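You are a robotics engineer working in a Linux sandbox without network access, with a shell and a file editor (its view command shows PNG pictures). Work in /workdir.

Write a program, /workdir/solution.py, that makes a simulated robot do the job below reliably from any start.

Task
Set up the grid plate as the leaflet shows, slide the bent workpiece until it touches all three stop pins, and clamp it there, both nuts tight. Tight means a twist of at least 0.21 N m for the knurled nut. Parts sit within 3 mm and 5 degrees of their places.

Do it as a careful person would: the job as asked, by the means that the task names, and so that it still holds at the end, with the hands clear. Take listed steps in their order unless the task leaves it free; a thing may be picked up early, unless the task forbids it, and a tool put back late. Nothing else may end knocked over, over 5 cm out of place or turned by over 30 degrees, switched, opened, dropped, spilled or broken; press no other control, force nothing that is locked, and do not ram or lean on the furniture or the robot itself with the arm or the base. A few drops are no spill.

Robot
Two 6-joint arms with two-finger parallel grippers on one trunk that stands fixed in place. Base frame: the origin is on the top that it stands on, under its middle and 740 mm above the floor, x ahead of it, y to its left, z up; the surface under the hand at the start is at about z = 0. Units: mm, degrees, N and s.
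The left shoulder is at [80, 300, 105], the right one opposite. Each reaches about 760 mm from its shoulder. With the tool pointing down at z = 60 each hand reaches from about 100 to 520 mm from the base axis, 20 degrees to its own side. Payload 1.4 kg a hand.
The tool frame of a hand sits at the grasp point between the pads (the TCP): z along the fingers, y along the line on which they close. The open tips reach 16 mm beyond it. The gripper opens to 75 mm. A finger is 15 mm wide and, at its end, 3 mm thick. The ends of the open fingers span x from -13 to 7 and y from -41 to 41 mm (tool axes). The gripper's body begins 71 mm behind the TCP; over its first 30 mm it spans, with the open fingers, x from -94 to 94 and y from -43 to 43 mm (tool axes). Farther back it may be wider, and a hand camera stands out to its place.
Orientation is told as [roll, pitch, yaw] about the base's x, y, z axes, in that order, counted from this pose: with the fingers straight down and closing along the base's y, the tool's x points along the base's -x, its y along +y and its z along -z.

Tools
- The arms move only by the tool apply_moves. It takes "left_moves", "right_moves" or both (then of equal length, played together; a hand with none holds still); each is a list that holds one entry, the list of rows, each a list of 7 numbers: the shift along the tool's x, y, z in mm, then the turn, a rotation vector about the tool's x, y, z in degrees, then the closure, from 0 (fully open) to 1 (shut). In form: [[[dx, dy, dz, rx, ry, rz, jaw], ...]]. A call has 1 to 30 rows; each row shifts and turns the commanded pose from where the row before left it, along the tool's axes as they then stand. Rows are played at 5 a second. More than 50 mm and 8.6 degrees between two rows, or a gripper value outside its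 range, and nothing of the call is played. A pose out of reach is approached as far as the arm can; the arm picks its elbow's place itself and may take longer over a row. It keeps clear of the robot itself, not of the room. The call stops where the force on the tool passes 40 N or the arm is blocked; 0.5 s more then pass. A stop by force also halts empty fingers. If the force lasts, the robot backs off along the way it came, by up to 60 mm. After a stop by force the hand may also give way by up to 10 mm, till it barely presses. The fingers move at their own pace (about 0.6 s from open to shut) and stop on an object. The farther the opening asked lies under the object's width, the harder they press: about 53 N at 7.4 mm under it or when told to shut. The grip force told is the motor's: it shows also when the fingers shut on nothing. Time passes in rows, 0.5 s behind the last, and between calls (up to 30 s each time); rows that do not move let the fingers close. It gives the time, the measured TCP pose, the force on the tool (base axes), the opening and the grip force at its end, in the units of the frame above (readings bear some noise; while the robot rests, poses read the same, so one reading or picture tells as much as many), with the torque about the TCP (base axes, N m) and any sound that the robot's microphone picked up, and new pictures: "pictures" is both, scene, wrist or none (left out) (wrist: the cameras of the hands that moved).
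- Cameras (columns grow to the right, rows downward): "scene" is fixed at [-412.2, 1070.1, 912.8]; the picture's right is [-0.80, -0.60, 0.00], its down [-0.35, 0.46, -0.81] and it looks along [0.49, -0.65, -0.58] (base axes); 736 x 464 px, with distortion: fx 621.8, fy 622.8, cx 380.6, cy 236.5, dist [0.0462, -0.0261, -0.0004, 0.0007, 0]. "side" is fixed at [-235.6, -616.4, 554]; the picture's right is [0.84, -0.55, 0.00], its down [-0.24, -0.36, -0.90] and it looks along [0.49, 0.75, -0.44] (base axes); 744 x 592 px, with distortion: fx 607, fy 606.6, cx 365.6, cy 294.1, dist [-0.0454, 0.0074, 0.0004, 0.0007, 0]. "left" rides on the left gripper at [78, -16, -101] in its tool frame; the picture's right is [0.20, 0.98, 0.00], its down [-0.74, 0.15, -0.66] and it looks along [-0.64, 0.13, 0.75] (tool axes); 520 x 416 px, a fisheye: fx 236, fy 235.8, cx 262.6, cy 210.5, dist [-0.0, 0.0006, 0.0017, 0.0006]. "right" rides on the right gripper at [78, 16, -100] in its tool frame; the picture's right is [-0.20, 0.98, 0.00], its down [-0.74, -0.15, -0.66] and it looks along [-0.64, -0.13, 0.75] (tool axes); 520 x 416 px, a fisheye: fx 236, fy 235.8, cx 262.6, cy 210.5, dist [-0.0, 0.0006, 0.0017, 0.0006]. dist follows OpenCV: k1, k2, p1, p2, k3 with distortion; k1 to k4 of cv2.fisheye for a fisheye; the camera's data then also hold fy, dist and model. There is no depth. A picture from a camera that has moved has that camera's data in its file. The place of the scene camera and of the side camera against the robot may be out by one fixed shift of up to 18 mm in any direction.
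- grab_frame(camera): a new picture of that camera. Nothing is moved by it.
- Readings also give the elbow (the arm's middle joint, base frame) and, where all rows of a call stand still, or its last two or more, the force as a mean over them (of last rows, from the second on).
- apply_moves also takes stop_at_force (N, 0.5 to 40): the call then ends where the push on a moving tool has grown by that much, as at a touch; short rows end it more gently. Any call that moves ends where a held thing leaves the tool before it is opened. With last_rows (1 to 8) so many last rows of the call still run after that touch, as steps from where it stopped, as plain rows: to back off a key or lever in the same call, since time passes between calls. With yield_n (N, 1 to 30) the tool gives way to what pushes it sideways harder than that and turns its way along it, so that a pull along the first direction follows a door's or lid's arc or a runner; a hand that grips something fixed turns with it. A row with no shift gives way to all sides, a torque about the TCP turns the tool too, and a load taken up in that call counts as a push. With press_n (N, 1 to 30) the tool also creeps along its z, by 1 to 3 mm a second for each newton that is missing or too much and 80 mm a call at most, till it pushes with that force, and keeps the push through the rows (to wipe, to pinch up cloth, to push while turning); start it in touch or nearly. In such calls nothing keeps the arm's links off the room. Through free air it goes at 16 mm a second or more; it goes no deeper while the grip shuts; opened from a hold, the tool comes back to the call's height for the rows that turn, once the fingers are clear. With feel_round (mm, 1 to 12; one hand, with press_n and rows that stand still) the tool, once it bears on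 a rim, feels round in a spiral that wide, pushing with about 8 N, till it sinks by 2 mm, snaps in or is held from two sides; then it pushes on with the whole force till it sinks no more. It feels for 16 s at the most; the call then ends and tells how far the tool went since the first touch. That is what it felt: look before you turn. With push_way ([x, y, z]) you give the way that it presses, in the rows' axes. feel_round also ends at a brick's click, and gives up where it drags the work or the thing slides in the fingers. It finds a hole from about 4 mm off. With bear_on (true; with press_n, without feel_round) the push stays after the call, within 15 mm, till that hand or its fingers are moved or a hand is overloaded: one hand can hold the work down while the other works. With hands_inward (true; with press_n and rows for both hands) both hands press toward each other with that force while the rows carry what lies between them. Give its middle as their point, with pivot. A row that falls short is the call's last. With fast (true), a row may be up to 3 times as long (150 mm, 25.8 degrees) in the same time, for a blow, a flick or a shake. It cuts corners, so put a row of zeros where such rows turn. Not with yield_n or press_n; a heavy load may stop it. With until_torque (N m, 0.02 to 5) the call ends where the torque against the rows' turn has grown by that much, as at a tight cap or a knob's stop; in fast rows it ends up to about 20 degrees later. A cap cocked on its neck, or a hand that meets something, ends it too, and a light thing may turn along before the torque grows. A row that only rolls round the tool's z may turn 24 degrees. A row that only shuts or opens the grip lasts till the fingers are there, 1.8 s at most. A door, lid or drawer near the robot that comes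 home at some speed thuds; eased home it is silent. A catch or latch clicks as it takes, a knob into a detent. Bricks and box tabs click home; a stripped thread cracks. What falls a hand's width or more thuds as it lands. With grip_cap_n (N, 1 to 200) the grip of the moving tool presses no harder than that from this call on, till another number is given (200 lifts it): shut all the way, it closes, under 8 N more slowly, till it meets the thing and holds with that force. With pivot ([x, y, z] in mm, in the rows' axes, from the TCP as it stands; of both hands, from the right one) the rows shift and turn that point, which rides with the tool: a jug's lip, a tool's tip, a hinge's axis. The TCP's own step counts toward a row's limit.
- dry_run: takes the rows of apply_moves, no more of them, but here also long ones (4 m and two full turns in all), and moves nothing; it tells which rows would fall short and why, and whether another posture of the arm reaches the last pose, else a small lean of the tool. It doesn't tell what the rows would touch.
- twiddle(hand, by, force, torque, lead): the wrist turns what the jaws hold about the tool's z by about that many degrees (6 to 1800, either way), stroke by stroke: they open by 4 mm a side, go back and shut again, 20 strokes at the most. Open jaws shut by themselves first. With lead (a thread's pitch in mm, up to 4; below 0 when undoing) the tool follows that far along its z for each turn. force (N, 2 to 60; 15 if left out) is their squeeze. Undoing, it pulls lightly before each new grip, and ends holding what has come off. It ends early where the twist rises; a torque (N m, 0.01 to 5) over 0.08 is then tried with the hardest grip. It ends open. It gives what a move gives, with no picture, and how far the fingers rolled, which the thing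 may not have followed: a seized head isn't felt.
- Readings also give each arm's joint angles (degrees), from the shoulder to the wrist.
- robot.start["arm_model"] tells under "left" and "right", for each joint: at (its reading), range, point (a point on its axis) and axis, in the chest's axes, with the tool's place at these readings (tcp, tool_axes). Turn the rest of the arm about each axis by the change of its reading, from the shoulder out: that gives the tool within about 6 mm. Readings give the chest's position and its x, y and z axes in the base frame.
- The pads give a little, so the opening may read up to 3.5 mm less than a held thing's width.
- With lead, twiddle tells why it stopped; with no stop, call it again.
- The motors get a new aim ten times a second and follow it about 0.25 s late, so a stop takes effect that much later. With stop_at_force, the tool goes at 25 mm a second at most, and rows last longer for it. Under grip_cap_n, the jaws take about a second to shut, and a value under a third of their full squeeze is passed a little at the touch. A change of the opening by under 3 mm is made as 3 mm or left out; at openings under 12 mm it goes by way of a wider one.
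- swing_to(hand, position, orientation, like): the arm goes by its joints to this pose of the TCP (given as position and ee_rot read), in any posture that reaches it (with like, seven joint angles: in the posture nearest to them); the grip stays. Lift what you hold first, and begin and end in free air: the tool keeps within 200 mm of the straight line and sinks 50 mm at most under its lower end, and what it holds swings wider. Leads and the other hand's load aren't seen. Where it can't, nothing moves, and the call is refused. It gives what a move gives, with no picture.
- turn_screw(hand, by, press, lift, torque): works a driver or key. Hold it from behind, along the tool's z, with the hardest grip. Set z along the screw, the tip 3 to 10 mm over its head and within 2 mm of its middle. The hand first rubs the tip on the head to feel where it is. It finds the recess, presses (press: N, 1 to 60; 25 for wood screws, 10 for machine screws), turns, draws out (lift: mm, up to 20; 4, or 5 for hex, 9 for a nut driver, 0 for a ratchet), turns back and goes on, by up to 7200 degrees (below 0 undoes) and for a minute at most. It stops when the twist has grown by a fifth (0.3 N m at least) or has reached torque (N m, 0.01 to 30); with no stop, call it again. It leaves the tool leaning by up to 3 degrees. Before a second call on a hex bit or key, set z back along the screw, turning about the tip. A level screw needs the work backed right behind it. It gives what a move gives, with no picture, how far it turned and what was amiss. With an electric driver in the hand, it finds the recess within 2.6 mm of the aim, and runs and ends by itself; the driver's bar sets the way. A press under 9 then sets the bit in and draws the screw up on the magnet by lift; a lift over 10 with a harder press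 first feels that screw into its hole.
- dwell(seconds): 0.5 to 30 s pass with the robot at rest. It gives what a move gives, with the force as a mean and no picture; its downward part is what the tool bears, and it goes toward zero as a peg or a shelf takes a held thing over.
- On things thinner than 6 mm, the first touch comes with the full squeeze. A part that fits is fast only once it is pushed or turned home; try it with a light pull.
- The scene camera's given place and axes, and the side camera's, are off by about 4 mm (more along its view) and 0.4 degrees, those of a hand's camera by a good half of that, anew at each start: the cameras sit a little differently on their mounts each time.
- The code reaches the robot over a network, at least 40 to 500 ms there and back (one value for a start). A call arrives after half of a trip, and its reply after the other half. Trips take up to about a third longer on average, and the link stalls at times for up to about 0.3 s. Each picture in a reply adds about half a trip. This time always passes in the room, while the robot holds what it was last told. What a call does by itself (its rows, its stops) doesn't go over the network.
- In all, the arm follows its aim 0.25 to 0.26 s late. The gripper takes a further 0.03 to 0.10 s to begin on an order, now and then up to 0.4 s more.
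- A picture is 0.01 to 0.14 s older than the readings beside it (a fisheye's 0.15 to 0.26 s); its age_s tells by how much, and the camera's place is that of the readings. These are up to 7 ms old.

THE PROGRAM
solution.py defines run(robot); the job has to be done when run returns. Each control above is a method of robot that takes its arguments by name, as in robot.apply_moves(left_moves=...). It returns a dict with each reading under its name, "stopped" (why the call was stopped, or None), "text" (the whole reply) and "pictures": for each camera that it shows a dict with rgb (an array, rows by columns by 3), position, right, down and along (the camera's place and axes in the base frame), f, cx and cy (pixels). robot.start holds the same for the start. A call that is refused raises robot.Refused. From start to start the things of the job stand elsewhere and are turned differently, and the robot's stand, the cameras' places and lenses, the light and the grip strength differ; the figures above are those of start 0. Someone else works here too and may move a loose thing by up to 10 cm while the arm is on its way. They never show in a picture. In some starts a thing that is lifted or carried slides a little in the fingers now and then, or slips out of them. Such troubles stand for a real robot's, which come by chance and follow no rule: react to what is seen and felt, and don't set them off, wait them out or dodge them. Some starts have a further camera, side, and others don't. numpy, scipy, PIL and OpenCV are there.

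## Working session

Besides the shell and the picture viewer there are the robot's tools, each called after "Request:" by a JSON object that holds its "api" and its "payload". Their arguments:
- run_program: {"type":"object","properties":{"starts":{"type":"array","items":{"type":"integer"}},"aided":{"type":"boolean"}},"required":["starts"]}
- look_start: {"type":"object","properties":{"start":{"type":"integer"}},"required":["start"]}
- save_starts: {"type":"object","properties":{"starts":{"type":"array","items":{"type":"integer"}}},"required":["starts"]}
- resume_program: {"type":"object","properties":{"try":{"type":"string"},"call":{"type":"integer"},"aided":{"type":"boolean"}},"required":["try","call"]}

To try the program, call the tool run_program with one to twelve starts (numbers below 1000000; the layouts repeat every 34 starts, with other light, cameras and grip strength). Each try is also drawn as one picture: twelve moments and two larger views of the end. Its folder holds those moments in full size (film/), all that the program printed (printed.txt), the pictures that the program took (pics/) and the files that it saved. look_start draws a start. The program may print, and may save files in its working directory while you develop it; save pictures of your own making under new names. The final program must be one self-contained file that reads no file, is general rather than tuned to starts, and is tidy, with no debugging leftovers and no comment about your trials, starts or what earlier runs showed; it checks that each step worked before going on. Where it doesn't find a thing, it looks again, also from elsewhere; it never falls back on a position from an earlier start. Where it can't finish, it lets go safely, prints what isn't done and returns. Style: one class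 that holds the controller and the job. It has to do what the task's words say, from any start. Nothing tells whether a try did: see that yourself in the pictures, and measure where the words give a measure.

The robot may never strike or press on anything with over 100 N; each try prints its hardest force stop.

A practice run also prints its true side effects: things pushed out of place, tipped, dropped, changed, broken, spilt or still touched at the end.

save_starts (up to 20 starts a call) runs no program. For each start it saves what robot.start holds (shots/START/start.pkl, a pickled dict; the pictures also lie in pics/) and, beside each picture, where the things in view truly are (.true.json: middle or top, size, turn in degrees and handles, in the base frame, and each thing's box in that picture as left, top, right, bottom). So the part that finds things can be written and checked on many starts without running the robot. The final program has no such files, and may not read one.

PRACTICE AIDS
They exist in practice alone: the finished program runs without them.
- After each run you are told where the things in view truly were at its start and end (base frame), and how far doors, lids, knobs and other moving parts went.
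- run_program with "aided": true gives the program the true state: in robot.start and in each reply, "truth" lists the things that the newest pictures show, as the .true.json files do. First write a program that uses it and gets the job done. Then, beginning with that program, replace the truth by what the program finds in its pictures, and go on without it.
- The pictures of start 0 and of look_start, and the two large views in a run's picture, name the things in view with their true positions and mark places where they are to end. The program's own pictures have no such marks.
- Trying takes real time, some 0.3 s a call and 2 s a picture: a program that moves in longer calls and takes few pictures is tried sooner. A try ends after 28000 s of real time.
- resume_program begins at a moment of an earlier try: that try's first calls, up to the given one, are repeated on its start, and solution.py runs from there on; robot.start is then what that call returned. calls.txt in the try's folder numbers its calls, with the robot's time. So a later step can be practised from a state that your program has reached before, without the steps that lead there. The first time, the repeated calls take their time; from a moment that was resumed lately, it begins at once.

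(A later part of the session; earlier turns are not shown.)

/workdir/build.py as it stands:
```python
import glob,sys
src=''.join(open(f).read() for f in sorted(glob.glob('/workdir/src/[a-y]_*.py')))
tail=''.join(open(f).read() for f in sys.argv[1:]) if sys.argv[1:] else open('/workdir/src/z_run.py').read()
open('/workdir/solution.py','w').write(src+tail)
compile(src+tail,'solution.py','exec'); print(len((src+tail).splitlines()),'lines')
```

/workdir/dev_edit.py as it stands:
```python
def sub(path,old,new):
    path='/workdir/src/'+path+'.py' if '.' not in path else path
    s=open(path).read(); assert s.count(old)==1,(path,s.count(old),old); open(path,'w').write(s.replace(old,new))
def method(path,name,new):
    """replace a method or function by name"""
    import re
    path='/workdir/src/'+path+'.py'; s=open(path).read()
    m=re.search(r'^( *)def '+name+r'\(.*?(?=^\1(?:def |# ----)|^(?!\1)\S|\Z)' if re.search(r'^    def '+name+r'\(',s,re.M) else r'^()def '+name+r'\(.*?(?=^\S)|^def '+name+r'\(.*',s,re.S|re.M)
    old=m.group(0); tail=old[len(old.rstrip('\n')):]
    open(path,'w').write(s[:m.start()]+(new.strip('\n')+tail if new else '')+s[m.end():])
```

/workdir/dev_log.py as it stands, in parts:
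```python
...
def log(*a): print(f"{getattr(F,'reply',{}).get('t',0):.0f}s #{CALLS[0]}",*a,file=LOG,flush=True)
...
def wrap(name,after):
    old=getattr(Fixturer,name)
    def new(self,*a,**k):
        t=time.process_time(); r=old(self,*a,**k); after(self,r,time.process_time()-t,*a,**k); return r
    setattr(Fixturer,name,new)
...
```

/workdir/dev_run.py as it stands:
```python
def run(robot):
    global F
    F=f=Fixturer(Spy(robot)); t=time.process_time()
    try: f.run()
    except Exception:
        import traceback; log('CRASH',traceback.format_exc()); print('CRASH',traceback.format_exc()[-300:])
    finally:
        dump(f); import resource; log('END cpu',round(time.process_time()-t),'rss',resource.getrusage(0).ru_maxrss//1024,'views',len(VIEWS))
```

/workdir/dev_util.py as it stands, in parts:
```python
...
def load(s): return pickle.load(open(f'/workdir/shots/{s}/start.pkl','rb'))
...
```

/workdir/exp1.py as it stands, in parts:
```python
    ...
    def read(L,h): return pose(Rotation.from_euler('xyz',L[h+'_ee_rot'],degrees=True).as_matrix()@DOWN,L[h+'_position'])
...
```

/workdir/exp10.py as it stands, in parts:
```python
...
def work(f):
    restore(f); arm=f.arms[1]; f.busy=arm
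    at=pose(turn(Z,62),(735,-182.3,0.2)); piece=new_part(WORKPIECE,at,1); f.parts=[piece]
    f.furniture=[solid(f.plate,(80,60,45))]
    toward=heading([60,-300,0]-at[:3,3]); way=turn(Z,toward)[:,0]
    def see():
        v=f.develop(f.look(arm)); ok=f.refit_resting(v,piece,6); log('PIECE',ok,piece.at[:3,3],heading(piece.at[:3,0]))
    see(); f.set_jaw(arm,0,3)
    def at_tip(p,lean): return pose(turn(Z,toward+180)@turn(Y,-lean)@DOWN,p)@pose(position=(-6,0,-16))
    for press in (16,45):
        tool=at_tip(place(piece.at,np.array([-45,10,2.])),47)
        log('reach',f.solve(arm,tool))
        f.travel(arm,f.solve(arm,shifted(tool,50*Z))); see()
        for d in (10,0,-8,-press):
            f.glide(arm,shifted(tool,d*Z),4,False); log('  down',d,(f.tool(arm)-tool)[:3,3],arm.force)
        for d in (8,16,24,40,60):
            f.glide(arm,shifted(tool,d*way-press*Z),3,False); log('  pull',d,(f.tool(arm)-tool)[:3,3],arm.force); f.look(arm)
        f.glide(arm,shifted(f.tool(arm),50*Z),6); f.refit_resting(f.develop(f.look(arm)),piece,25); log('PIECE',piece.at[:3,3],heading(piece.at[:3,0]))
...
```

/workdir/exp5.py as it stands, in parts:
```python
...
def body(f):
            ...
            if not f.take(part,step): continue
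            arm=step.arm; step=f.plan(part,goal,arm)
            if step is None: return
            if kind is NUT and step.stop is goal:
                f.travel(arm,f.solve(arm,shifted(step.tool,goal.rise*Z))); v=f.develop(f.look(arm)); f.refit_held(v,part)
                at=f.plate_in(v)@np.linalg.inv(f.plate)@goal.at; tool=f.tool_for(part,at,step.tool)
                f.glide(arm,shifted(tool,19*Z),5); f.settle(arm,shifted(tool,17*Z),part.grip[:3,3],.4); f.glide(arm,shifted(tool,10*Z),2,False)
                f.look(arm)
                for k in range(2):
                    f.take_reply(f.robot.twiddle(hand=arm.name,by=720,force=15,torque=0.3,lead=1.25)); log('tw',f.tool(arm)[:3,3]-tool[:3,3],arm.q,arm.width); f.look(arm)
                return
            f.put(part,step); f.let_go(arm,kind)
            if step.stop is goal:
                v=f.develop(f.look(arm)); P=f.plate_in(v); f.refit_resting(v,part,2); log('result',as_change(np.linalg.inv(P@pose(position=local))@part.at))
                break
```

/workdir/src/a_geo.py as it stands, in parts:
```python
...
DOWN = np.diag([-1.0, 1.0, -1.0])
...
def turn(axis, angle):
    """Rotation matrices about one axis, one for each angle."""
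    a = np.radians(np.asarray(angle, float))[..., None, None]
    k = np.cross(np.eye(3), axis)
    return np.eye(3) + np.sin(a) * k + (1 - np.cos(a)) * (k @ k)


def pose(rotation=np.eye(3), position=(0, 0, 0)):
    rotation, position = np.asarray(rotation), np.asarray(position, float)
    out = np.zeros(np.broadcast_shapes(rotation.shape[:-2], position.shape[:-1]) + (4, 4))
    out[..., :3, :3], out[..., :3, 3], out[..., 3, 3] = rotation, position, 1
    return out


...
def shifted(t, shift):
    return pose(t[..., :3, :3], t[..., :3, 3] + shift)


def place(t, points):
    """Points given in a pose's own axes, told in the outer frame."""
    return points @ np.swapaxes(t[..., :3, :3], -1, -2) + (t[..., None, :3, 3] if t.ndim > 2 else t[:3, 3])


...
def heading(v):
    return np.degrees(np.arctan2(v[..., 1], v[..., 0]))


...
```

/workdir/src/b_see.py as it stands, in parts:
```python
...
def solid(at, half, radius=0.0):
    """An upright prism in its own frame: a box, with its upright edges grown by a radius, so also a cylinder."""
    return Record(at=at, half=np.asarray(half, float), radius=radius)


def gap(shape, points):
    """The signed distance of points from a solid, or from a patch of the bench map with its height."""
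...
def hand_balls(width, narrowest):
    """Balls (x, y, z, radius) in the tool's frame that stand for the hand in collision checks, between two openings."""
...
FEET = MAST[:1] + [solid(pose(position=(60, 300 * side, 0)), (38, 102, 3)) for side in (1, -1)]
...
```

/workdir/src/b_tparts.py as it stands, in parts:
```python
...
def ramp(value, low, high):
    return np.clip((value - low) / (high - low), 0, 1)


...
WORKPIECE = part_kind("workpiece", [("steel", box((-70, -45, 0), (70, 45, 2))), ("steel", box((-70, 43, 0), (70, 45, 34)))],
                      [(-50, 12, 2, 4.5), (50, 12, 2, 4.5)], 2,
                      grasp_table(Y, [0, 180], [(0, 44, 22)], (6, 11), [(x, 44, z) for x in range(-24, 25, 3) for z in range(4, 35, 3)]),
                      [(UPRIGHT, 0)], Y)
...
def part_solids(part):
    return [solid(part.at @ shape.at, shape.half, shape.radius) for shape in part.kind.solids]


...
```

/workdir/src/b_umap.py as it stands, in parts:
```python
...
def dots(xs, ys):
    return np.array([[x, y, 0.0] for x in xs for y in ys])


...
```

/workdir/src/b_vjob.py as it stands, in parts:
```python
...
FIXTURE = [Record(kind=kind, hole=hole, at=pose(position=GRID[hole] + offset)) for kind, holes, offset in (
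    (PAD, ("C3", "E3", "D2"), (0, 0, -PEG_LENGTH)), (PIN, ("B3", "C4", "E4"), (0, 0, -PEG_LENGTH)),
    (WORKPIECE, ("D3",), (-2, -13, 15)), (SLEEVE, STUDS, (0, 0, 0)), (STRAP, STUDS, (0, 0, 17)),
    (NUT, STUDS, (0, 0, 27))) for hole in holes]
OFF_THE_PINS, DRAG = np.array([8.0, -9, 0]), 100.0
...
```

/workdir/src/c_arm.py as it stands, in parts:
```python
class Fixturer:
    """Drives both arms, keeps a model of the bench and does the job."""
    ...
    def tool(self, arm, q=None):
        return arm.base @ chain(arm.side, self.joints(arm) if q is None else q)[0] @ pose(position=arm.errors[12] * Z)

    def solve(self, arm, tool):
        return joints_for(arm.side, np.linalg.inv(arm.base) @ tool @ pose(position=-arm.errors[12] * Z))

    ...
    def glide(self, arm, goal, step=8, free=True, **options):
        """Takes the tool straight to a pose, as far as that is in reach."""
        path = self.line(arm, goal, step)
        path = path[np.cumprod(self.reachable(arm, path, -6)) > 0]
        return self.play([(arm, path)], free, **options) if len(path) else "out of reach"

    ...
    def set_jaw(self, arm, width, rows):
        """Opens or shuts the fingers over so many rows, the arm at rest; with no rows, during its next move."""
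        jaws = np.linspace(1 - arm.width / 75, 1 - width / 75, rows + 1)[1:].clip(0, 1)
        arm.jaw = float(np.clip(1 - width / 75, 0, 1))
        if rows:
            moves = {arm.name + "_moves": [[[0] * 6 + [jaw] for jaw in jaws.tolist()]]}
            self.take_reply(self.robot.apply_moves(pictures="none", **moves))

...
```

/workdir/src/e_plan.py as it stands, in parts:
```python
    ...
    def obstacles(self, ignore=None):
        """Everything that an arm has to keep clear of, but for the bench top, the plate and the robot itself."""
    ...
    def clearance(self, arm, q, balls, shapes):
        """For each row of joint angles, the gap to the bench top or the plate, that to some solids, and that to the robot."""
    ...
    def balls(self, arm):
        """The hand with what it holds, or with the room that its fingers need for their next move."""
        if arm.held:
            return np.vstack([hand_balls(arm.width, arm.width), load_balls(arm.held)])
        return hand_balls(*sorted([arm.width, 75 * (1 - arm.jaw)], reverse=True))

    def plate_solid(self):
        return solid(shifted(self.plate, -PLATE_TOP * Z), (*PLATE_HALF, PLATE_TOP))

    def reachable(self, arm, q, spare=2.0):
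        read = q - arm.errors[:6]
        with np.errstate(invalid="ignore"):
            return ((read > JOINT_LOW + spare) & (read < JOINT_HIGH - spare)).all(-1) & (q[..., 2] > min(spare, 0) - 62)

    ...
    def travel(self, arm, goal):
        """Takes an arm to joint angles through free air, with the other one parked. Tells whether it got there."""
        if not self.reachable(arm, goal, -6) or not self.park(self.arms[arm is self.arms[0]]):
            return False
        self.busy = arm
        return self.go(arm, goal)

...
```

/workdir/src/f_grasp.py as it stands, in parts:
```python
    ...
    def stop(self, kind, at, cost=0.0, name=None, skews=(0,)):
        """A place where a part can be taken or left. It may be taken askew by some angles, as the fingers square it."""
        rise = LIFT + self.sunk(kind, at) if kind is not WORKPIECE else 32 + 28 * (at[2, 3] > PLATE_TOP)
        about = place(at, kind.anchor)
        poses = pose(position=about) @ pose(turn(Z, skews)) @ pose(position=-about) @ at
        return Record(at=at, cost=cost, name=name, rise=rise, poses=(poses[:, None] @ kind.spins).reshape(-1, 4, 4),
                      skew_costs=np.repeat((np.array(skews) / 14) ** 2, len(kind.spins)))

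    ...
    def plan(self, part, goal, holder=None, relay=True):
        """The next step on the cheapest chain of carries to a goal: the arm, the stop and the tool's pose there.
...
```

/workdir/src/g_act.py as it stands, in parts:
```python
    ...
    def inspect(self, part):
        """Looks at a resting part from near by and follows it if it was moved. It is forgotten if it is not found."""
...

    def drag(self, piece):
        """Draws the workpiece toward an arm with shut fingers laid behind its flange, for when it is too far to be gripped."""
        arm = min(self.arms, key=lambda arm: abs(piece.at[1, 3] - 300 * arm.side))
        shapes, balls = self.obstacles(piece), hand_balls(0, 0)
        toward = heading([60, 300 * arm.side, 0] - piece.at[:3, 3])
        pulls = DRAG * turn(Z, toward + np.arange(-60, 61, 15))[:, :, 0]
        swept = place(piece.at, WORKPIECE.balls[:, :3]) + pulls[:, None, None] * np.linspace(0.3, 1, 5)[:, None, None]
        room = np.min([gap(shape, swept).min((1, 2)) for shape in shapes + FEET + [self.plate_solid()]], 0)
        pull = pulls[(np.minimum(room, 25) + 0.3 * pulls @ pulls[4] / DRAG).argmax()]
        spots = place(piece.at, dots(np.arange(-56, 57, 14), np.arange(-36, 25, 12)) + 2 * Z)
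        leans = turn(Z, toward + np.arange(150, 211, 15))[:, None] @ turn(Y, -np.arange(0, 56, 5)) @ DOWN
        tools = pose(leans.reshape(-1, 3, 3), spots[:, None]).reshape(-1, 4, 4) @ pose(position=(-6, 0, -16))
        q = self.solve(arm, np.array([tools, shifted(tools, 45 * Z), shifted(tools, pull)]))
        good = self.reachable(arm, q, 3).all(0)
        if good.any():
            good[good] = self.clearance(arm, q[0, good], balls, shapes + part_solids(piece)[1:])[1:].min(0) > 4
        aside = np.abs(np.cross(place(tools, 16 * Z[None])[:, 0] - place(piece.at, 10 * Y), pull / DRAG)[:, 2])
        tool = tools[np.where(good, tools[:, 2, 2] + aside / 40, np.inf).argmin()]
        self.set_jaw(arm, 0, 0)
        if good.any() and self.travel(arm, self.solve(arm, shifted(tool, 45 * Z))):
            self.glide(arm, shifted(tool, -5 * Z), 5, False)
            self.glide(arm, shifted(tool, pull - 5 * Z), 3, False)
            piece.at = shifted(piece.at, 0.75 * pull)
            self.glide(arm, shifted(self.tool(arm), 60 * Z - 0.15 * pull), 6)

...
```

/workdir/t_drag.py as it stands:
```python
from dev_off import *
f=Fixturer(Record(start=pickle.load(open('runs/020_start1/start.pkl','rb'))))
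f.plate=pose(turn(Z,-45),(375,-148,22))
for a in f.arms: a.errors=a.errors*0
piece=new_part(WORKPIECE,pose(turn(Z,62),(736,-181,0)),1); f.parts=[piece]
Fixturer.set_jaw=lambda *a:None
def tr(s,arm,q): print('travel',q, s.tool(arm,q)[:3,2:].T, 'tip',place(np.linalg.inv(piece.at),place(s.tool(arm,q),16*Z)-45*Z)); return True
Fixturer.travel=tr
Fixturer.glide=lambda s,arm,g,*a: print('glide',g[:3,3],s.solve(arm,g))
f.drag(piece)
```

```bash
cd /workdir && cat > lg.sh <<'EOF'
#!/bin/bash
# lg.sh RUN from_s to_s [exclude]   (only the best fit of each call is shown)
awk -v a="$2" -v b="$3" '{t=$1+0} t>=a&&t<=b' runs/$1/log.txt | grep -v "${4:-plate_in\|  glide  \|settle\|held None}" | sed 's/  */ /g; s/\[ /[/g; s/ \]/]/g; s/[0-9.]*cpu//; s/ barred \[0, 0\]//' | awk '$3=="fit"{q=substr($6,3)+0; if(v!=$2&&l!=""){print l; l=""} if(l==""||q>bq){bq=q;l=$0}; v=$2; next} {if(l!=""&&$3!="identify")print l; l=""; print} END{if(l!="")print l}' | cut -c1-${W:-170}
EOF
W=200 ./lg.sh 026_start2 371 445 zzz; grep -A1 DRAG runs/026_start2/log.txt | head -12; sed -n 186,198p runs/026_start2/calls.txt | cut -c1-250; ls runs/026_start2 runs/026_start2/film
```

```text
376s #179 identify [44] workpiece 0.95 [735.4 -180.9 1.2] t0 y62 | workpiece 0.47 [731.3 -179.4 1.8] t1 y-118 
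376s #179 plan workpiece None 
376s #179 PINCH workpiece None 
396s #184 DRAG [[0.9 0.1 -0.5]
400s #186 identify [45] workpiece 0.35 [668.3 -177.4 3.5] t2 y62 | workpiece 0.27 [682.6 -231.9 2.1] t1 y84 
408s #188 identify [45, 46] workpiece 0.42 [708.1 -186.4 3.2] t2 y48 | workpiece 0.32 [672. -165.2 1.6] t0 y81 
408s #188 recognise [45, 46] workpiece 0.39 [729.1 -182.4 1.] t0 y60 
419s #190 identify [47] workpiece 0.97 [726.9 -181. 1.4] t0 y61 | workpiece 0.41 [721. -180.5 1.3] t0 y-119 
419s #190 plan workpiece None 
419s #190 PINCH workpiece None 
440s #195 DRAG [[0.9 0.1 -0.4]
444s #197 identify [48] workpiece 0.33 [673.8 -209.6 2.1] t1 y41 | workpiece 0.33 [675.7 -234.8 2.] t1 y83 
396s #184 DRAG [[   0.9    0.1   -0.5]
 [ 681.1 -211.    92.6]] [ 661.5 -194.     0.2]
--
440s #195 DRAG [[   0.9    0.1   -0.4]
 [ 688.6 -202.5   98.1]] [ 653.1 -194.2    0.4]
--
484s #206 DRAG [[   0.9    0.1   -0.4]
 [ 688.6 -203.4  100. ]] [ 653.1 -193.7    0.4]
--
527s #217 DRAG [[   0.9    0.1   -0.4]
 [ 690.6 -201.9  104. ]] [ 653.2 -193.9    0.4]
--
186 400.0 s grab_frame
187 407.7 s apply_moves
188 407.9 s grab_frame
189 419.2 s apply_moves
190 419.3 s grab_frame
191 425.9 s apply_moves
192 428.6 s apply_moves
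193 435.3 s apply_moves
194 436.5 s apply_moves
195 439.6 s apply_moves
196 443.7 s apply_moves
197 443.9 s grab_frame
198 451.3 s apply_moves
runs/026_start2:
cal.pkl
calls.txt
film
film.png
log.txt
pics
printed.txt
solution.py
start.pkl
views.pkl

runs/026_start2/film:
00_0s.png
01_45s.png
02_82s.png
03_123s.png
04_167s.png
05_240s.png
06_303s.png
07_419s.png
08_522s.png
09_733s.png
10_868s.png
11_974s.png
```

```bash
cd /workdir && grep -n "HAND_EXTREMES\|def hand_pieces\|def hand_balls\|def finger_slice\|def link_balls" src/*.py | head; sed -n '/^def finger_slice/,/^HAND_EXTREMES/p' src/b_see.py; python -c "
import json;print(json.load(open('start0/pics/000_left.json')))"
```

```text
src/b_see.py:48:def finger_slice(depth):
src/b_see.py:53:def hand_pieces(width):
src/b_see.py:207:def hand_balls(width, narrowest):
src/b_see.py:223:def link_balls(side, q):
src/b_see.py:251:HAND_EXTREMES = np.array([(x, 0, z, 1) for x, z in ((6.15, 16), (-3.5, 16), (-91, -55), (94, -98), (81, -117))]).T
src/f_grasp.py:50:        likely[likely] = (tools[likely][:, 2] @ HAND_EXTREMES).min(1) > 0.5
src/f_grasp.py:134:        lowest = (tools[:, 2] @ HAND_EXTREMES).min(1) - slopes * (widths / 2 + 12)
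def finger_slice(depth):
    """A finger's front, back and thickness at a distance from its tip."""
    return 6.15, -3.5 - 0.85 * depth + 0.002 * depth ** 2, 3.05 + 0.11 * depth + 0.0035 * depth ** 2


def hand_pieces(width):
    """Convex pieces, by their corners in the tool's frame, that cover what the camera sees of its hand."""
    finger = np.array([[x, width / 2 + y, 16 - depth] for depth in (0, 20, 45, 69)
                       for front, back, thick in [finger_slice(depth)]
                       for x, y in ((front, 0), (front, thick), (back, 0), (back, 3))])
    half = max(50, width / 2 + 38)
    return [finger, finger * [1, -1, 1], box((-60, -half, -95), (5, half, -66)), box((-73, -30, -170), (-15, 30, -90))]


def cover(view, pieces, grow=0):
    """The mask of the pixels that convex pieces cover."""
    mask = np.zeros(view.rgb.shape[:2], np.uint8)
    for corners in pieces:
        ring = corners[cv2.convexHull(project(view, corners).astype(np.float32), returnPoints=False)[:, 0]]
        edge = np.linspace(ring, np.roll(ring, -1, 0), 6, endpoint=False, axis=1).reshape(-1, 3)
        cv2.fillPoly(mask, [np.round(project(view, edge)).astype(np.int32)], 1)
    return cv2.dilate(mask, np.ones((2 * grow + 1,) * 2, np.uint8)) > 0


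def masked(view, hidden):
    return Record(**{**vars(view), "free": view.free & ~hidden})


def peak_offset(before, peak, after):
    return np.clip(0.5 * (before - after) / np.minimum(before - 2 * peak + after, -1e-9), -1, 1)


def hole_map(view, camera, half, step=1.0):
    """How much each spot of the plane z = 0 looks like a hole, and whether it is in sight."""
    xs, ys = (np.arange(-h, h + step / 2, step) for h in half)
    pixels = project(view, np.stack(np.broadcast_arrays(xs, ys[:, None], 0.0), -1), camera)
    span = np.arange(-int(10 / step), int(10 / step) + 1) * step
    radius = np.hypot(span, span[:, None])
    face, bore = (radius > 6.8) & (radius < 9.5), (radius > 2.5) & (radius < 5.6)
    score = cv2.filter2D(sample(view.light, pixels), -1, (face / face.sum() - bore / bore.sum()).astype(np.float32))
    bare = sample((view.free & view.grey).astype(np.float32), pixels)
    return score * (cv2.filter2D(bare, -1, (face / face.sum()).astype(np.float32)) > 0.9)


def resect(view, camera, points, pixels, trust):
    """The camera pose that puts points on their pixels, and each point's miss. With trust it keeps its heading."""
    pivot = pose(position=points.mean(0))

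    def moved(x):
        return pivot @ nudge(x) @ np.linalg.inv(pivot) @ camera

    def misses(x):
        return np.concatenate([(project(view, points, moved(x)) - pixels).ravel(), x * np.repeat([0.004, trust], 3)])

    fit = least_squares(misses, np.zeros(6), loss="soft_l1", f_scale=0.4)
    return moved(fit.x), np.linalg.norm(fit.fun[:-6].reshape(-1, 2), axis=1), fit.jac, pivot


def track_holes(view, camera, holes, reaches, trust=0.004):
    """Refines a camera pose in the plate's frame on the holes that are found within each reach in turn."""
    half = np.abs(holes[:, :2]).max(0) + 30
    for reach in reaches:
        score, points, found = hole_map(view, camera, half), [], []
        for hole in holes:
            x, y = (hole[:2] + half).astype(int)
            patch = score[y - reach:y + reach + 1, x - reach:x + reach + 1]
            j, i = np.unravel_index(patch.argmax(), patch.shape)
            if patch[j, i] > 0.16 and 0 < min(i, j) and max(i, j) < 2 * reach and patch[j - 1:j + 2, i - 1:i + 2].min() > 0:
                points.append(hole)
                found.append(hole + [i - reach + peak_offset(*patch[j, i - 1:i + 2]),
                                     j - reach + peak_offset(*patch[j - 1:j + 2, i]), 0])
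        if len(points) < 5:
            return None
        points, pixels = np.array(points), project(view, np.array(found), camera)
        camera, miss, _, _ = resect(view, camera, points, pixels, trust)
        good = miss < max(0.8, 2.5 * np.median(miss))
        camera, miss, jacobian, pivot = resect(view, camera, points[good], pixels[good], trust)
    return Record(camera=camera, holes=points[good], pixels=pixels[good], miss=np.sqrt(np.mean(miss ** 2)),
                  jacobian=jacobian, pivot=pivot)


def find_holes(view, camera, trust):
    """The fit of the plate's holes from a camera pose that is near to the truth, or a little farther off. Or None."""
    fixes = [track_holes(view, camera, HOLES, reaches, trust) for reaches in ((6, 3), (14, 5, 3))]
    return max((fix for fix in fixes if fix and fix.miss < 0.65), key=lambda fix: len(fix.holes), default=None)


def lock_lattice(view):
    """The camera's pose against some hole of the plate, from a picture and a rough pose alone."""
    middle = cast(view, view.camera[:3, 2], PLATE_TOP)
    half, step = (390, 390), 1.5
    camera = shifted(view.camera, -middle)
    score = hole_map(view, camera, half, step)
    spots = np.argwhere((score > 0.2) & (score == cv2.dilate(score, np.ones((15, 15)))))[:, ::-1] * step - half
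    gaps = spots[:, None] - spots
    next_to = np.abs(np.linalg.norm(gaps, axis=-1) - PITCH) < 5.5
    ways = (np.exp(4j * np.arctan2(gaps[..., 1], gaps[..., 0])) * next_to).sum(1)
    merit = np.abs(ways) + 0.2 * next_to @ np.abs(ways)
    lattice = PITCH * np.array([[x, y, 0] for x in range(-6, 7) for y in range(-6, 7)])
    for seed in np.argsort(-merit)[:2]:
        if np.abs(ways[seed]) < 2.5:
            break
        frame = pose(turn(Z, np.degrees(np.angle(ways[seed] + next_to[seed] @ ways)) / 4), [*spots[seed], 0])
        fix = Record(camera=np.linalg.inv(frame) @ camera)
        for radius, reaches in ((60, (10,)), (100, (8,)), (170, (7,)), (280, (6, 3))):
            fix = fix and track_holes(view, fix.camera, lattice[np.linalg.norm(lattice, axis=1) < radius], reaches)
        if fix and len(fix.holes) >= 9 and fix.miss < 0.6:
            return fix
    return None


def name_holes(view, fix):
    """Scores for each way in which the plate could lie on a lattice, with the camera's pose in its frame."""
    rim = np.array([[x, y, 0] for x in np.linspace(-1, 1, 13) for y in np.linspace(-1, 1, 9) if max(abs(x), abs(y)) == 1])
    green = np.where(view.free, view.mat * 2.0 - 1, 0).astype(np.float32)
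    mark = np.where(view.free, (view.hue[..., 0] > 0.3) * 2.0 - 1, 0).astype(np.float32)
    out = []
    for quarter in range(4):
        for at in GRID.values():
            frame = pose(turn(Z, 90 * quarter), fix.holes[len(fix.holes) // 2]) @ pose(position=-at)
            camera = np.linalg.inv(frame) @ fix.camera
            strays = (np.abs(place(np.linalg.inv(frame), fix.holes)[:, :2]) > PLATE_HALF).any(1).sum()
            outside = sample(green, project(view, rim * [*PLATE_HALF + 14, 0], camera))
            inside = sample(green, project(view, rim * [*PLATE_HALF - 12, 0], camera))
            marked = sample(mark, project(view, CORNER_MARK, camera)).sum()
            score = np.maximum(outside, 0).sum() - 2 * np.maximum(inside, 0).sum() - 4 * strays + 2 * marked
            out.append((score, camera))
    return sorted(out, key=lambda entry: -entry[0])


def solid(at, half, radius=0.0):
    """An upright prism in its own frame: a box, with its upright edges grown by a radius, so also a cylinder."""
    return Record(at=at, half=np.asarray(half, float), radius=radius)


def gap(shape, points):
    """The signed distance of points from a solid, or from a patch of the bench map with its height."""
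    if hasattr(shape, "distances"):
        flat, z = on_map(shape.distances, points), points[..., 2] - shape.height
        return np.hypot(np.maximum(flat, 0), np.maximum(z, 0)) + np.minimum(np.maximum(flat, z), 0)
    local = np.abs((points - shape.at[..., None, :3, 3]) @ shape.at[..., :3, :3]) - shape.half
    x, y, z = np.moveaxis(local, -1, 0)
    flat = np.hypot(np.maximum(x, 0), np.maximum(y, 0)) + np.minimum(np.maximum(x, y), 0) - shape.radius
    return np.hypot(np.maximum(flat, 0), np.maximum(z, 0)) + np.minimum(np.maximum(flat, z), 0)


def shade_of(view, shapes, within=np.inf):
    """The mask of the pixels that look at solids within a distance."""
    height, width = view.rgb.shape[:2]
    ways = rays(view, np.stack(np.meshgrid(np.arange(2, width, 4), np.arange(2, height, 4)), -1))
    hit = np.zeros(ways.shape[:2], bool)
    for shape in shapes:
        eye, half = (view.camera[:3, 3] - shape.at[:3, 3]) @ shape.at[:3, :3], shape.half + shape.radius * (X + Y)
        ends = np.array([-half - eye, half - eye])[:, None, None] / (ways @ shape.at[:3, :3] + 1e-9)
        enter, leave = ends.min(0).max(-1), ends.max(0).min(-1)
        hit |= (enter > 0) & (enter < np.minimum(leave, within))
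    return cv2.resize(hit.view(np.uint8), (width, height), interpolation=cv2.INTER_NEAREST) > 0


def hand_balls(width, narrowest):
    """Balls (x, y, z, radius) in the tool's frame that stand for the hand in collision checks, between two openings."""
    balls, half = [], max(50, width / 2 + 38)
    for depth in (0, 7, 14, 22, 31, 42, 55, 68):
        front, back, thick = finger_slice(depth)
        count = int((front - back) / 11) + 2
        for x, out in zip(np.linspace(front, back, count), np.linspace(thick, max(3, thick / 2), count)):
            across = [*np.arange(narrowest, width - 3, 22) / 2, width / 2, width / 2 + out]
            balls += [(x, sign * y, 16 - depth, 0.05 * depth) for sign in (1, -1) for y in across]
    balls += [(x, y, -62 - (x + 85) / 7, 9) for x in np.linspace(-85, -4, 6) for y in np.linspace(-41, 41, 6)]
    balls += [(x, y, -78, 15) for x in (-66, -44, -22) for y in (15 - half, half - 15)]
    balls += [(x, y, -104, 13) for x in (30, 56, 81) for y in (-24, 0, 24)]
    balls += [(-44, 0, z, 36) for z in (-110, -140, -170)]
    return np.array(balls)


def link_balls(side, q):
    """The middles and radii of balls that stand for the upper arm, the forearm, the wrist and the wrist's motor."""
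    _, joints, axes = chain(side, q)
    _, shoulder, elbow, knuckle, wrist, _ = np.moveaxis(joints, -2, 0)
    middles = [shoulder + (elbow - shoulder) * share for share in (0.5, 0.75)]
    middles += [elbow + (knuckle - elbow) * share for share in (0, 0.25, 0.5, 0.75, 1)]
    middles += [wrist + (knuckle - wrist) * 0.1 + axes[..., 4, :] * out for out in (0, 48, 72)]
    return np.stack(middles, -2), np.array([48, 48, 55, 55, 52, 48, 44, 45, 42, 42])


def arm_solids(side, q):
    """An arm's foot, shoulder, upper arm, forearm, wrist and hand."""
    tool, joints, _ = chain(side, q)
    swing = turn(Z, q[..., 0])
    upper, fore, wrist = (swing @ turn(Y, q[..., 1:n].sum(-1)) for n in (2, 3, 4))
    return [solid(at, half, radius) for at, half, radius in (
        (pose(position=joints[..., 0, :] * [1, 1, 0]), (0, 0, 70), 37),
        (pose(swing, joints[..., 1, :]) @ pose(position=(-10, 0, 0)), (30, 26, 42), 16),
        (pose(upper, joints[..., 1:3, :].mean(-2)), (32, 42, 160), 0),
        (pose(fore, joints[..., 2, :]) @ pose(position=(125, 0, 50)), (155, 48, 45), 0),
        (pose(wrist, joints[..., 4, :]) @ pose(position=(26, 0, 0)), (76, 36, 60), 0),
        (tool @ pose(position=(0, 0, -95)), (95, 70, 42), 0),
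        (tool @ pose(position=(-20, 0, -20)), (30, 55, 38), 0))]


MAST = [solid(pose(), 58 * Z, 52), solid(pose(), 110 * Z, 37), solid(pose(turn(Y, -22), (-90, 0, 320)), 260 * Z, 32)]
BODY = {side: MAST + arm_solids(-side, mirrored(-side, PARK)) for side in (1, -1)}
FEET = MAST[:1] + [solid(pose(position=(60, 300 * side, 0)), (38, 102, 3)) for side in (1, -1)]
HAND_EXTREMES = np.array([(x, 0, z, 1) for x, z in ((6.15, 16), (-3.5, 16), (-91, -55), (94, -98), (81, -117))]).T
{'position': [318.6, 279.3, 217.9], 'right': [-0.206, 0.9786, -0.0029], 'down': [0.7567, 0.1613, 0.6336], 'along': [0.6204, 0.1283, -0.7737], 'f': 236.0, 'cx': 262.6, 'cy': 210.5, 'fy': 235.8, 'dist': [-0.0, 0.0006, 0.0017, 0.0006], 'model': 'fisheye', 'age_s': 0.227}
```

```bash
cd /workdir && cat > tmp/e13.py <<'EOF'
from dev_edit import *
sub('g_act','''turn(Y, -np.arange(0, 56, 5)) @ DOWN
        tools = pose(leans''','''turn(Y, -np.arange(0, 48, 4)) @ DOWN
        tools = pose(leans''')
sub('g_act','''dots(np.arange(-56, 57, 14), np.arange(-36, 25, 12))''','''dots(np.arange(-56, 57, 8), np.arange(-36, 25, 6))''')
EOF
PYTHONPATH=. python tmp/e13.py; sed -i 's/np.arange(0, 48, 4)) @ DOWN/np.arange(2, 48, 5)) @ DOWN/' src/g_act.py; python t_drag.py
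python - <<'EOF'
s=open('/workdir/exp10.py').read()
s=s[:s.index('    see(); f.set_jaw')]+'''    see()
    for k in range(2):
        f.drag(piece); f.inspect(piece); log('PIECE',piece.at[:3,3],heading(piece.at[:3,0]))
        f.plan(piece,f.stop(WORKPIECE,f.plate@FIXTURE[6].at,name='D3'))
Fixturer.work=work
wrap('glide',lambda f,r,dt,arm,goal,*a,**k: log('  G',goal[:3,3],f.tool(arm)[:3,3]-goal[:3,3],f.tool(arm)[:3,2].round(2).tolist(),arm.force))
'''
s=s.replace("f.furniture=[solid(f.plate,(80,60,45))]","f.furniture=[solid(f.plate,(80,60,45))]; f.ground=~f.ground; f.clear=~f.clear")
open('/workdir/exp11.py','w').write(s)
EOF
python build.py dev_log.py exp_cal.py exp11.py dev_run.py
```

```text
travel [  3.14  61.84 -55.07 -51.63  15.79  15.29] [[   0.66    0.31   -0.68]
 [ 697.51 -230.84   62.3 ]] tip [-52.73   3.54   6.39]
glide [ 697.51 -230.84   12.3 ] [  3.14  61.38 -42.82 -63.43  15.79  15.29]
glide [ 599.03 -248.18   12.3 ] [  1.65  36.22   2.73 -83.51  16.84  16.39]
glide [ 411.87 -293.1   179.  ] [  0.82  34.76 -43.32  10.46   0.43  -0.82]
2208 lines
```

Request:
{"api": "resume_program", "payload": {"try": "022_start2", "call": 188}}

```text
start 2: the program ran to its end; ended at 510 s after 25 calls; force stops 0; side effects: none; picture: runs/027_start2/film.png
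truly, at the start (base frame, mm): rest pad middle [91.0, 30.0, 15.0], turned 2.0 degrees; rest pad middle [279.0, 14.0, 15.0], turned -154.0 degrees; rest pad middle [267.0, 255.0, 15.0], turned -79.0 degrees; stop pin middle [205.0, -184.0, 28.0], turned -173.0 degrees; stop pin middle [474.0, -18.0, 28.0], turned 93.0 degrees; stop pin middle [157.0, -109.0, 28.0], turned 118.0 degrees; bent steel workpiece middle [736.0, -181.0, 17.0], turned 62.0 degrees; spacer sleeve middle [259.0, -308.0, 9.0], turned -112.0 degrees; clamp strap middle [670.0, -333.0, 5.0], turned -66.0 degrees; spacer sleeve middle [422.0, -559.0, 9.0], turned -65.0 degrees; clamp strap middle [553.0, -431.0, 5.0], turned -30.0 degrees; knurled nut middle [302.0, -343.0, 9.0], turned -72.0 degrees; knurled nut middle [672.0, -470.0, 9.0], turned 40.0 degrees; rubber mallet middle [325.0, 424.0, 29.0], turned -37.0 degrees; leaflet middle [597.0, 107.0, 133.0], turned -39.0 degrees
truly, at the end (base frame, mm): rest pad middle [403.0, -177.0, 23.0], turned -42.0 degrees; rest pad middle [346.0, -177.0, 23.0], turned 89.0 degrees; rest pad middle [347.0, -120.0, 23.0], turned 131.0 degrees; stop pin middle [374.0, -92.0, 36.0], turned 174.0 degrees; stop pin middle [318.0, -92.0, 36.0], turned 167.0 degrees; stop pin middle [432.0, -148.0, 36.0], turned 72.0 degrees; bent steel workpiece middle [733.0, -181.0, 17.0], turned 60.0 degrees; spacer sleeve middle [259.0, -308.0, 9.0], turned -112.0 degrees; clamp strap middle [670.0, -333.0, 5.0], turned -66.0 degrees; spacer sleeve middle [422.0, -559.0, 9.0], turned -65.0 degrees; clamp strap middle [553.0, -431.0, 5.0], turned -30.0 degrees; knurled nut middle [302.0, -343.0, 9.0], turned -72.0 degrees; knurled nut middle [672.0, -470.0, 9.0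], turned 40.0 degrees; rubber mallet middle [325.0, 424.0, 29.0], turned -37.0 degrees
The workpiece is clamped against its three pins and both nuts are tight.
```

```bash
cd /workdir && W=160 ./lg.sh 027_start2 0 600 "  glide  \|plate_in"; python show.py 027_start2 1f 2f 2>&1 | tail -3
```

```text
0s #1 fit v0 workpiece q=0.95 [0.8 -2.1 -0.9 -0.1 -0.3 -0.5 -0.1] at [735.8 -184.4 0.3]
0s #1 PIECE True [735.8 -184.4 -0.7] 61.506524449432945
424s #3 G [687.4 -229.9 11.4] [6.7 -0.5 6.7] [0.59, 0.47, -0.66] [9.9 -0.3 2.7]
433s #5 G [588.8 -246.8 11.4] [7.7 1.9 4.9] [0.59, 0.47, -0.66] [7.4 0.6 0.2]
436s #6 G [611.3 -242.3 76.4] [-3.4 -2. -10.1] [0.57, 0.46, -0.68] [-8.4 1. -1.]
436s #6 DRAG [[0.6 0.5 -0.7]
 [607.9 -244.3 66.3]] [661.8 -197.1 -0.7]
440s #8 identify [1] workpiece 0.32 [671.7 -183.8 1.2] t1 y62 | workpiece 0.30 [702. -194.8 2.] t1 y41 
448s #10 identify [1, 2] workpiece 0.39 [704.8 -186.4 2.5] t2 y65 | workpiece 0.32 [702. -194.8 2.] t1 y41 
448s #10 recognise [1, 2] workpiece 0.49 [735.2 -181.7 1.] t0 y60 
458s #12 identify [3] workpiece 0.96 [734.5 -180.8 1.2] t0 y62 | workpiece 0.57 [731.8 -179.6 1.3] t0 y-118 
458s #12 PIECE [734.5 -180.8 0.2] 61.8981231061363
458s #12 plan workpiece None 
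467s #14 G [686.4 -226.6 12.5] [3.3 -0.1 5.9] [0.58, 0.47, -0.67] [6.7 0.3 1.1]
475s #16 G [587.9 -244. 12.5] [4.9 1.5 4.] [0.57, 0.48, -0.66] [7.1 1.3 -0.1]
478s #17 G [607.6 -239.9 76.5] [-3.4 0.4 -5.7] [0.56, 0.48, -0.68] [-0.9 -1.6 -1.1]
478s #17 DRAG [[0.6 0.5 -0.7]
 [604.1 -239.4 70.8]] [660.6 -193.9 0.2]
483s #19 identify [4] workpiece 0.34 [670.5 -174.9 2.] t1 y62 
490s #21 identify [4, 5] workpiece 0.36 [641. -186.8 1.2] t0 y64 | workpiece 0.31 [703.4 -187.1 3.] t1 y43 
490s #21 recognise [4, 5] workpiece 0.48 [731.6 -180.6 1.] t0 y60 
501s #23 identify [6] workpiece 0.95 [731.8 -181. 1.2] t0 y60 | workpiece 0.57 [729.1 -179.7 1.3] t0 y-120 
501s #23 PIECE [731.8 -181. 0.2] 60.04233728140746
501s #23 plan workpiece None 
510s #25 END  19 rss 167 views 7
```

```bash
cd /workdir && cat > tmp/e14.py <<'EOF'
from dev_edit import *
method('g_act','drag','''    def drag(self, piece):
        """Draws the workpiece toward an arm with shut fingers laid behind its flange, for when it is too far to be gripped."""
        arm = min(self.arms, key=lambda arm: abs(piece.at[1, 3] - 300 * arm.side))
        shapes, toward = self.obstacles(piece), heading([60, 300 * arm.side, 0] - piece.at[:3, 3])
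        leans = (turn(Z, toward + np.arange(150, 211, 10))[:, None] @ turn(Y, -np.arange(3, 50, 5)) @ DOWN).reshape(-1, 3, 3)
        spots = np.repeat(dots(np.arange(-56, 57, 8), np.arange(-36, 31, 6)).reshape(-1, 3), len(leans), 0)
        tools = pose(np.resize(leans, (len(spots), 3, 3)), place(piece.at, spots + 3 * Z)) @ pose(position=(-6, 0, -16))
        q = self.solve(arm, np.array([tools, shifted(tools, 40 * Z)]))
        good = self.reachable(arm, q, 3).all(0)
        good[good] = self.clearance(arm, q[0, good], hand_balls(0, 0), shapes + part_solids(piece)[1:])[1:].min(0) > 2
        best = np.where(good, tools[:, 2, 2] + np.abs(spots[:, 0]) / 40, np.inf).argmin()
        ways = turn(Z, toward + np.arange(-70, 71, 10))[:, :, 0]
        swept = place(piece.at, WORKPIECE.balls[:, :3]) + ways[:, None, None] * np.linspace(30, DRAG, 5)[:, None, None]
        room = np.min([gap(shape, swept).min((1, 2)) for shape in shapes + FEET + [self.plate_solid()]], 0)
        along, across, _ = (ways @ piece.at[:3, :3]).T
        hooked = np.abs(spots[best, 0] + (44 - spots[best, 1]) * along / np.maximum(across, 0.01))
        pull = DRAG * ways[(np.minimum(room, 20) + 30 * ways @ ways[7] - 100 * ramp(hooked, 35, 70)).argmax()]
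        self.set_jaw(arm, 0, 0)
        if good.any() and self.travel(arm, q[1, best]):
            self.glide(arm, shifted(tools[best], -5 * Z), 5, False)
            self.glide(arm, shifted(tools[best], pull - 5 * Z), 3, False)
            piece.at = shifted(piece.at, 0.6 * pull)
            self.glide(arm, shifted(self.tool(arm), 60 * Z - 0.15 * pull), 6)
''')
EOF
PYTHONPATH=. python tmp/e14.py; grep -n "def dots" -A4 src/*.py; time python t_drag.py; python build.py dev_log.py exp_cal.py exp11.py dev_run.py
```

```text
src/b_umap.py:68:def dots(xs, ys):
src/b_umap.py-69-    return np.array([[x, y, 0.0] for x in xs for y in ys])
src/b_umap.py-70-
src/b_umap.py-71-
src/b_umap.py-72-def find_leaflet(clear, white):
travel [  7.43  65.95 -61.11 -52.81   1.9    1.71] [[   0.73    0.13   -0.67]
 [ 713.22 -210.62   58.16]] tip [-29.53  -3.16   2.46]
glide [ 713.22 -210.62   13.16] [  7.43  64.52 -48.05 -64.44   1.9    1.71]
glide [ 626.63 -160.6    13.16] [ 14.56  42.9   -7.84 -82.97  -3.4   -3.06]
glide [ 410.09 -303.2   179.  ] [ -0.63  34.11 -42.25  10.05   0.38   0.63]
2207 lines
real	0m1.586s
user	0m1.225s
sys	0m0.097s
```

```bash
cd /workdir && sed -i 's/np.arange(-36, 31, 6)).reshape(-1, 3), len(leans)/np.arange(-36, 31, 6)), len(leans)/' src/g_act.py && python build.py dev_log.py exp_cal.py exp11.py dev_run.py; W=210 ./lg.sh 026_start35 775 872 "plate_in\|settle\|held None"
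```

```text
2207 lines
777s #450 identify [89] nut 0.80 [138.8 237.4 11.] t0 y0 | nut 0.78 [140.1 241.4 6.] t180 y180 
781s #452 identify [89, 90] nut 0.79 [138.8 237.4 11.] t0 y0 | nut 0.57 [137.6 234.6 14.7] t90 y-36 
793s #553 plan nut None barred [89, 15] 
793s #570 PINCH nut right cost 6.5 w 29 toolz [0.1 0.2 -1.] y [-0.2 1. 0.2] q [78. 57. -47. -24. -2. -68.] 
812s #573 fit v91 nut q=0.96 [-0.2 1. 1.8 -0.1 0.1 -0.1 0.1] at [138.7 238.4 12.8]
816s #576 grasp True w 29.9 [1.7 0.2 21.2]
817s #577 glide [-0.3 -0.3 0.] F [-1.6 -9.8 -3.] w 29.9
834s #580 glide [-0.3 1.5 -1.2] F [-0.8 -0.8 1.4] w 29.9
837s #582 ASIDE [186.4 -519.3 64.]
837s #582 INSPECT FAILED nut 0.79 [191.2 -522.3 11.] t11 y-69
844s #585 identify [92] nut 0.79 [35.5 101.3 11.] t0 y-0 | nut 0.68 [34.9 101.3 14.8] t91 y-43 
844s #587 plan nut left cost 9.2 stop None [35.5 101.3 0.] axis [0. -0. 1.] toolz [-0. 0. -1.] q [-82. -14. 51. -36. -1. 97.] skew 0 barred [103, 17] 
848s #589 fit v93 nut q=0.96 [-0.3 0.5 0.6 -0.1 -0. -0.1 0.2] at [35.1 101.8 11.6]
854s #594 grasp True w 29.0 [-0.4 0. 24.4]
855s #595 glide [0.7 0.6 -0.1] F [-0.9 -0.1 -2.6] w 29.0
855s #596 plan nut held left cost 1.3 stop C1 [227.8 320.1 49.] axis [0. 0. 1.] toolz [-0. -0. -1.] q [6. -10. 36. -25. 0. -5.] skew 0 barred [103, 17] 
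860s #598 fit v94 nut q=0.83 [-0.7 0.2 0.4 -0.3 -0. 0.1 0.1] at [223.5 322.7 88.5]
862s #599 glide [2.2 -1.6 -3.] F [3.6 1. 1.3] w 29.0
866s #603 glide [1.5 0.6 5.4] F [2.8 0.1 8.] w 29.0
867s #604 glide [-0.1 0.2 3.1] F [0.2 0.6 5.2] w 29.0
867s #604 SEAT nut 1 lean 1 (-0.3,0.1>-6.0)
867s #604 put C1 grip [-1.1 0.3 24.8]
870s #607 fit v95 nut q=0.83 [0.1 0. 0.3 -0.2 -0.1 -0.1 0.1] at [227.6 320. 68.7]
870s #607 offset 95 [0. 0.1 0.3 0.1 -0.2 -0.1]
870s #607 sits nut
870s #607 === installed nut C1
```

Request:
{"api": "resume_program", "payload": {"try": "022_start2", "call": 188}}

```text
start 2: the program ran to its end; ended at 473 s after 16 calls; force stops 0; side effects: none; picture: runs/028_start2/film.png
truly, at the start (base frame, mm): rest pad middle [91.0, 30.0, 15.0], turned 2.0 degrees; rest pad middle [279.0, 14.0, 15.0], turned -154.0 degrees; rest pad middle [267.0, 255.0, 15.0], turned -79.0 degrees; stop pin middle [205.0, -184.0, 28.0], turned -173.0 degrees; stop pin middle [474.0, -18.0, 28.0], turned 93.0 degrees; stop pin middle [157.0, -109.0, 28.0], turned 118.0 degrees; bent steel workpiece middle [736.0, -181.0, 17.0], turned 62.0 degrees; spacer sleeve middle [259.0, -308.0, 9.0], turned -112.0 degrees; clamp strap middle [670.0, -333.0, 5.0], turned -66.0 degrees; spacer sleeve middle [422.0, -559.0, 9.0], turned -65.0 degrees; clamp strap middle [553.0, -431.0, 5.0], turned -30.0 degrees; knurled nut middle [302.0, -343.0, 9.0], turned -72.0 degrees; knurled nut middle [672.0, -470.0, 9.0], turned 40.0 degrees; rubber mallet middle [325.0, 424.0, 29.0], turned -37.0 degrees; leaflet middle [597.0, 107.0, 133.0], turned -39.0 degrees
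truly, at the end (base frame, mm): rest pad middle [403.0, -177.0, 23.0], turned -42.0 degrees; rest pad middle [346.0, -177.0, 23.0], turned 89.0 degrees; rest pad middle [347.0, -120.0, 23.0], turned 131.0 degrees; stop pin middle [374.0, -92.0, 36.0], turned 174.0 degrees; stop pin middle [318.0, -92.0, 36.0], turned 167.0 degrees; stop pin middle [432.0, -148.0, 36.0], turned 72.0 degrees; bent steel workpiece middle [689.0, -150.0, 17.0], turned 41.0 degrees; spacer sleeve middle [259.0, -308.0, 9.0], turned -112.0 degrees; clamp strap middle [670.0, -333.0, 5.0], turned -66.0 degrees; spacer sleeve middle [422.0, -559.0, 9.0], turned -65.0 degrees; clamp strap middle [553.0, -431.0, 5.0], turned -30.0 degrees; knurled nut middle [302.0, -343.0, 9.0], turned -72.0 degrees; knurled nut middle [672.0, -470.0, 9.0], turned 40.0 degrees; rubber mallet middle [325.0, 424.0, 29.0], turned -37.0 degrees
The workpiece is clamped against its three pins and both nuts are tight.
```

```bash
cd /workdir && W=160 ./lg.sh 028_start2 400 600 "  glide  \|plate_in"; grep -n "8[12][0-9]s\|83[0-9]s" runs/026_start35/log.txt | cut -c1-170 | head -30; python - <<'EOF'
import json
for c in ('scene',):
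    for t in json.load(open('/workdir/shots/1/pics/000_%s.true.json'%c))['things']: print(t['name'],t.get('centre'),t.get('size'))
EOF
```

```text
425s #3 G [716.5 -206.8 12.5] [8.4 -1. 5.3] [0.76, 0.12, -0.64] [14.1 1.7 2.9]
434s #5 G [622.7 -172.2 12.5] [56.8 -39.4 36.3] [0.89, 0.02, -0.46] [22.3 -5.6 -6.2]
437s #6 G [693.6 -216.8 108.8] [-2.3 -0.7 -13.7] [0.87, 0.02, -0.49] [-5.6 0.2 -0.7]
437s #6 DRAG [[0.9 0. -0.5]
441s #8 identify [1] workpiece 0.79 [714.2 -176.6 2.4] t2 y56 | workpiece 0.33 [696.2 -140.7 0.5] t0 y78 
441s #8 PIECE [714.1 -176.6 1.4] 55.500173523574404
441s #8 plan workpiece None 
450s #10 G [711.4 -181.5 14.4] [6. 2. 2.9] [0.75, 0.14, -0.65] [-5.2 -1.5 1.1]
458s #12 G [634.1 -118.2 14.4] [24.5 2.2 29.5] [0.81, 0.13, -0.57] [5.7 0.5 2.7]
461s #13 G [670.2 -125.4 103.9] [-1.1 0.6 -5.8] [0.8, 0.14, -0.58] [-5.5 -1.3 -2.3]
461s #13 DRAG [[0.8 0.1 -0.6]
464s #15 identify [2] workpiece 0.71 [686.4 -149.4 1.3] t1 y41 | workpiece 0.39 [670.1 -134. 4.5] t3 y62 
464s #15 PIECE [686.4 -149.4 0.3] 41.32578795830996
464s #15 plan workpiece right cost 9.1 stop None [686.4 -149.4 0.3] axis [0. -0. 1.] toolz [0.5 0.5 -0.7] q [13. 58. -38. -60. 21. 20.] skew 0 
473s #16 END  7 rss 142 views 3
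511:812s #573   fit v91 nut q=0.96 [-0.2  1.   1.8 -0.1  0.1 -0.1  0.1] at [138.7 238.4  12.8]
512:814s #575   settle True [ 0.  -0.4 -2.4]
513:816s #576 grasp True w 29.9 [ 1.7  0.2 21.2]
514:817s #577   glide  [-0.3 -0.3  0. ] F [-1.6 -9.8 -3. ] w 29.9
515:817s #577 plan nut held None barred [103, 17] 0.0cpu
516:817s #577 plan nut held None barred [103, 17] 0.0cpu
517:817s #577 plan nut held None barred [103, 17] 0.0cpu
518:817s #577 plan nut held None barred [103, 17] 0.0cpu
519:817s #577 plan nut held None barred [103, 17] 0.0cpu
520:817s #577 plan nut held None barred [103, 17] 0.0cpu
521:817s #577 plan nut held None barred [103, 17] 0.0cpu
522:817s #577 plan nut held None barred [103, 17] 0.0cpu
523:817s #577 plan nut held None barred [103, 17] 0.0cpu
524:817s #577 plan nut held None barred [103, 17] 0.0cpu
525:817s #577 plan nut held None barred [103, 17] 0.0cpu
526:817s #577 plan nut held None barred [103, 17] 0.0cpu
527:817s #577 plan nut held None barred [103, 17] 0.0cpu
528:817s #577 plan nut held None barred [103, 17] 0.0cpu
529:817s #577 plan nut held None barred [103, 17] 0.0cpu
530:817s #577 plan nut held None barred [103, 17] 0.0cpu
531:817s #577 plan nut held None barred [103, 17] 0.0cpu
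532:817s #577 plan nut held None barred [103, 17] 0.0cpu
533:817s #577 plan nut held None barred [103, 17] 0.0cpu
534:817s #577 plan nut held None barred [103, 17] 0.0cpu
535:817s #577 plan nut held None barred [103, 17] 0.0cpu
536:817s #577 plan nut held None barred [103, 17] 0.0cpu
537:817s #577 plan nut held None barred [103, 17] 0.0cpu
538:817s #577 plan nut held None barred [103, 17] 0.0cpu
539:817s #577 plan nut held None barred [103, 17] 0.0cpu
540:817s #577 plan nut held None barred [103, 17] 0.0cpu
rest pad [343.0, 701.0, 15.0] [26.0, 26.0, 29.0]
rest pad [333.0, 452.0, 15.0] [26.0, 26.0, 29.0]
rest pad [123.0, 479.0, 15.0] [26.0, 26.0, 29.0]
stop pin [183.0, 704.0, 28.0] [16.0, 16.0, 56.0]
stop pin [438.0, 615.0, 28.0] [16.0, 16.0, 56.0]
stop pin [152.0, 315.0, 28.0] [16.0, 16.0, 56.0]
bent steel workpiece [487.0, 9.0, 17.0] [140.0, 90.0, 34.0]
spacer sleeve [462.0, 317.0, 9.0] [19.0, 18.0, 17.0]
clamp strap [284.0, -36.0, 5.0] [22.0, 59.0, 10.0]
spacer sleeve [63.0, -78.0, 9.0] [19.0, 18.0, 17.0]
clamp strap [320.0, -200.0, 5.0] [22.0, 59.0, 10.0]
knurled nut [36.0, 102.0, 9.0] [30.0, 30.0, 17.0]
knurled nut [141.0, 236.0, 9.0] [30.0, 30.0, 17.0]
leaflet [605.0, 321.0, 133.0] [420.0, 193.0, 265.0]
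parts bin [640.0, -220.0, 63.0] [150.0, 235.0, 125.0]
```

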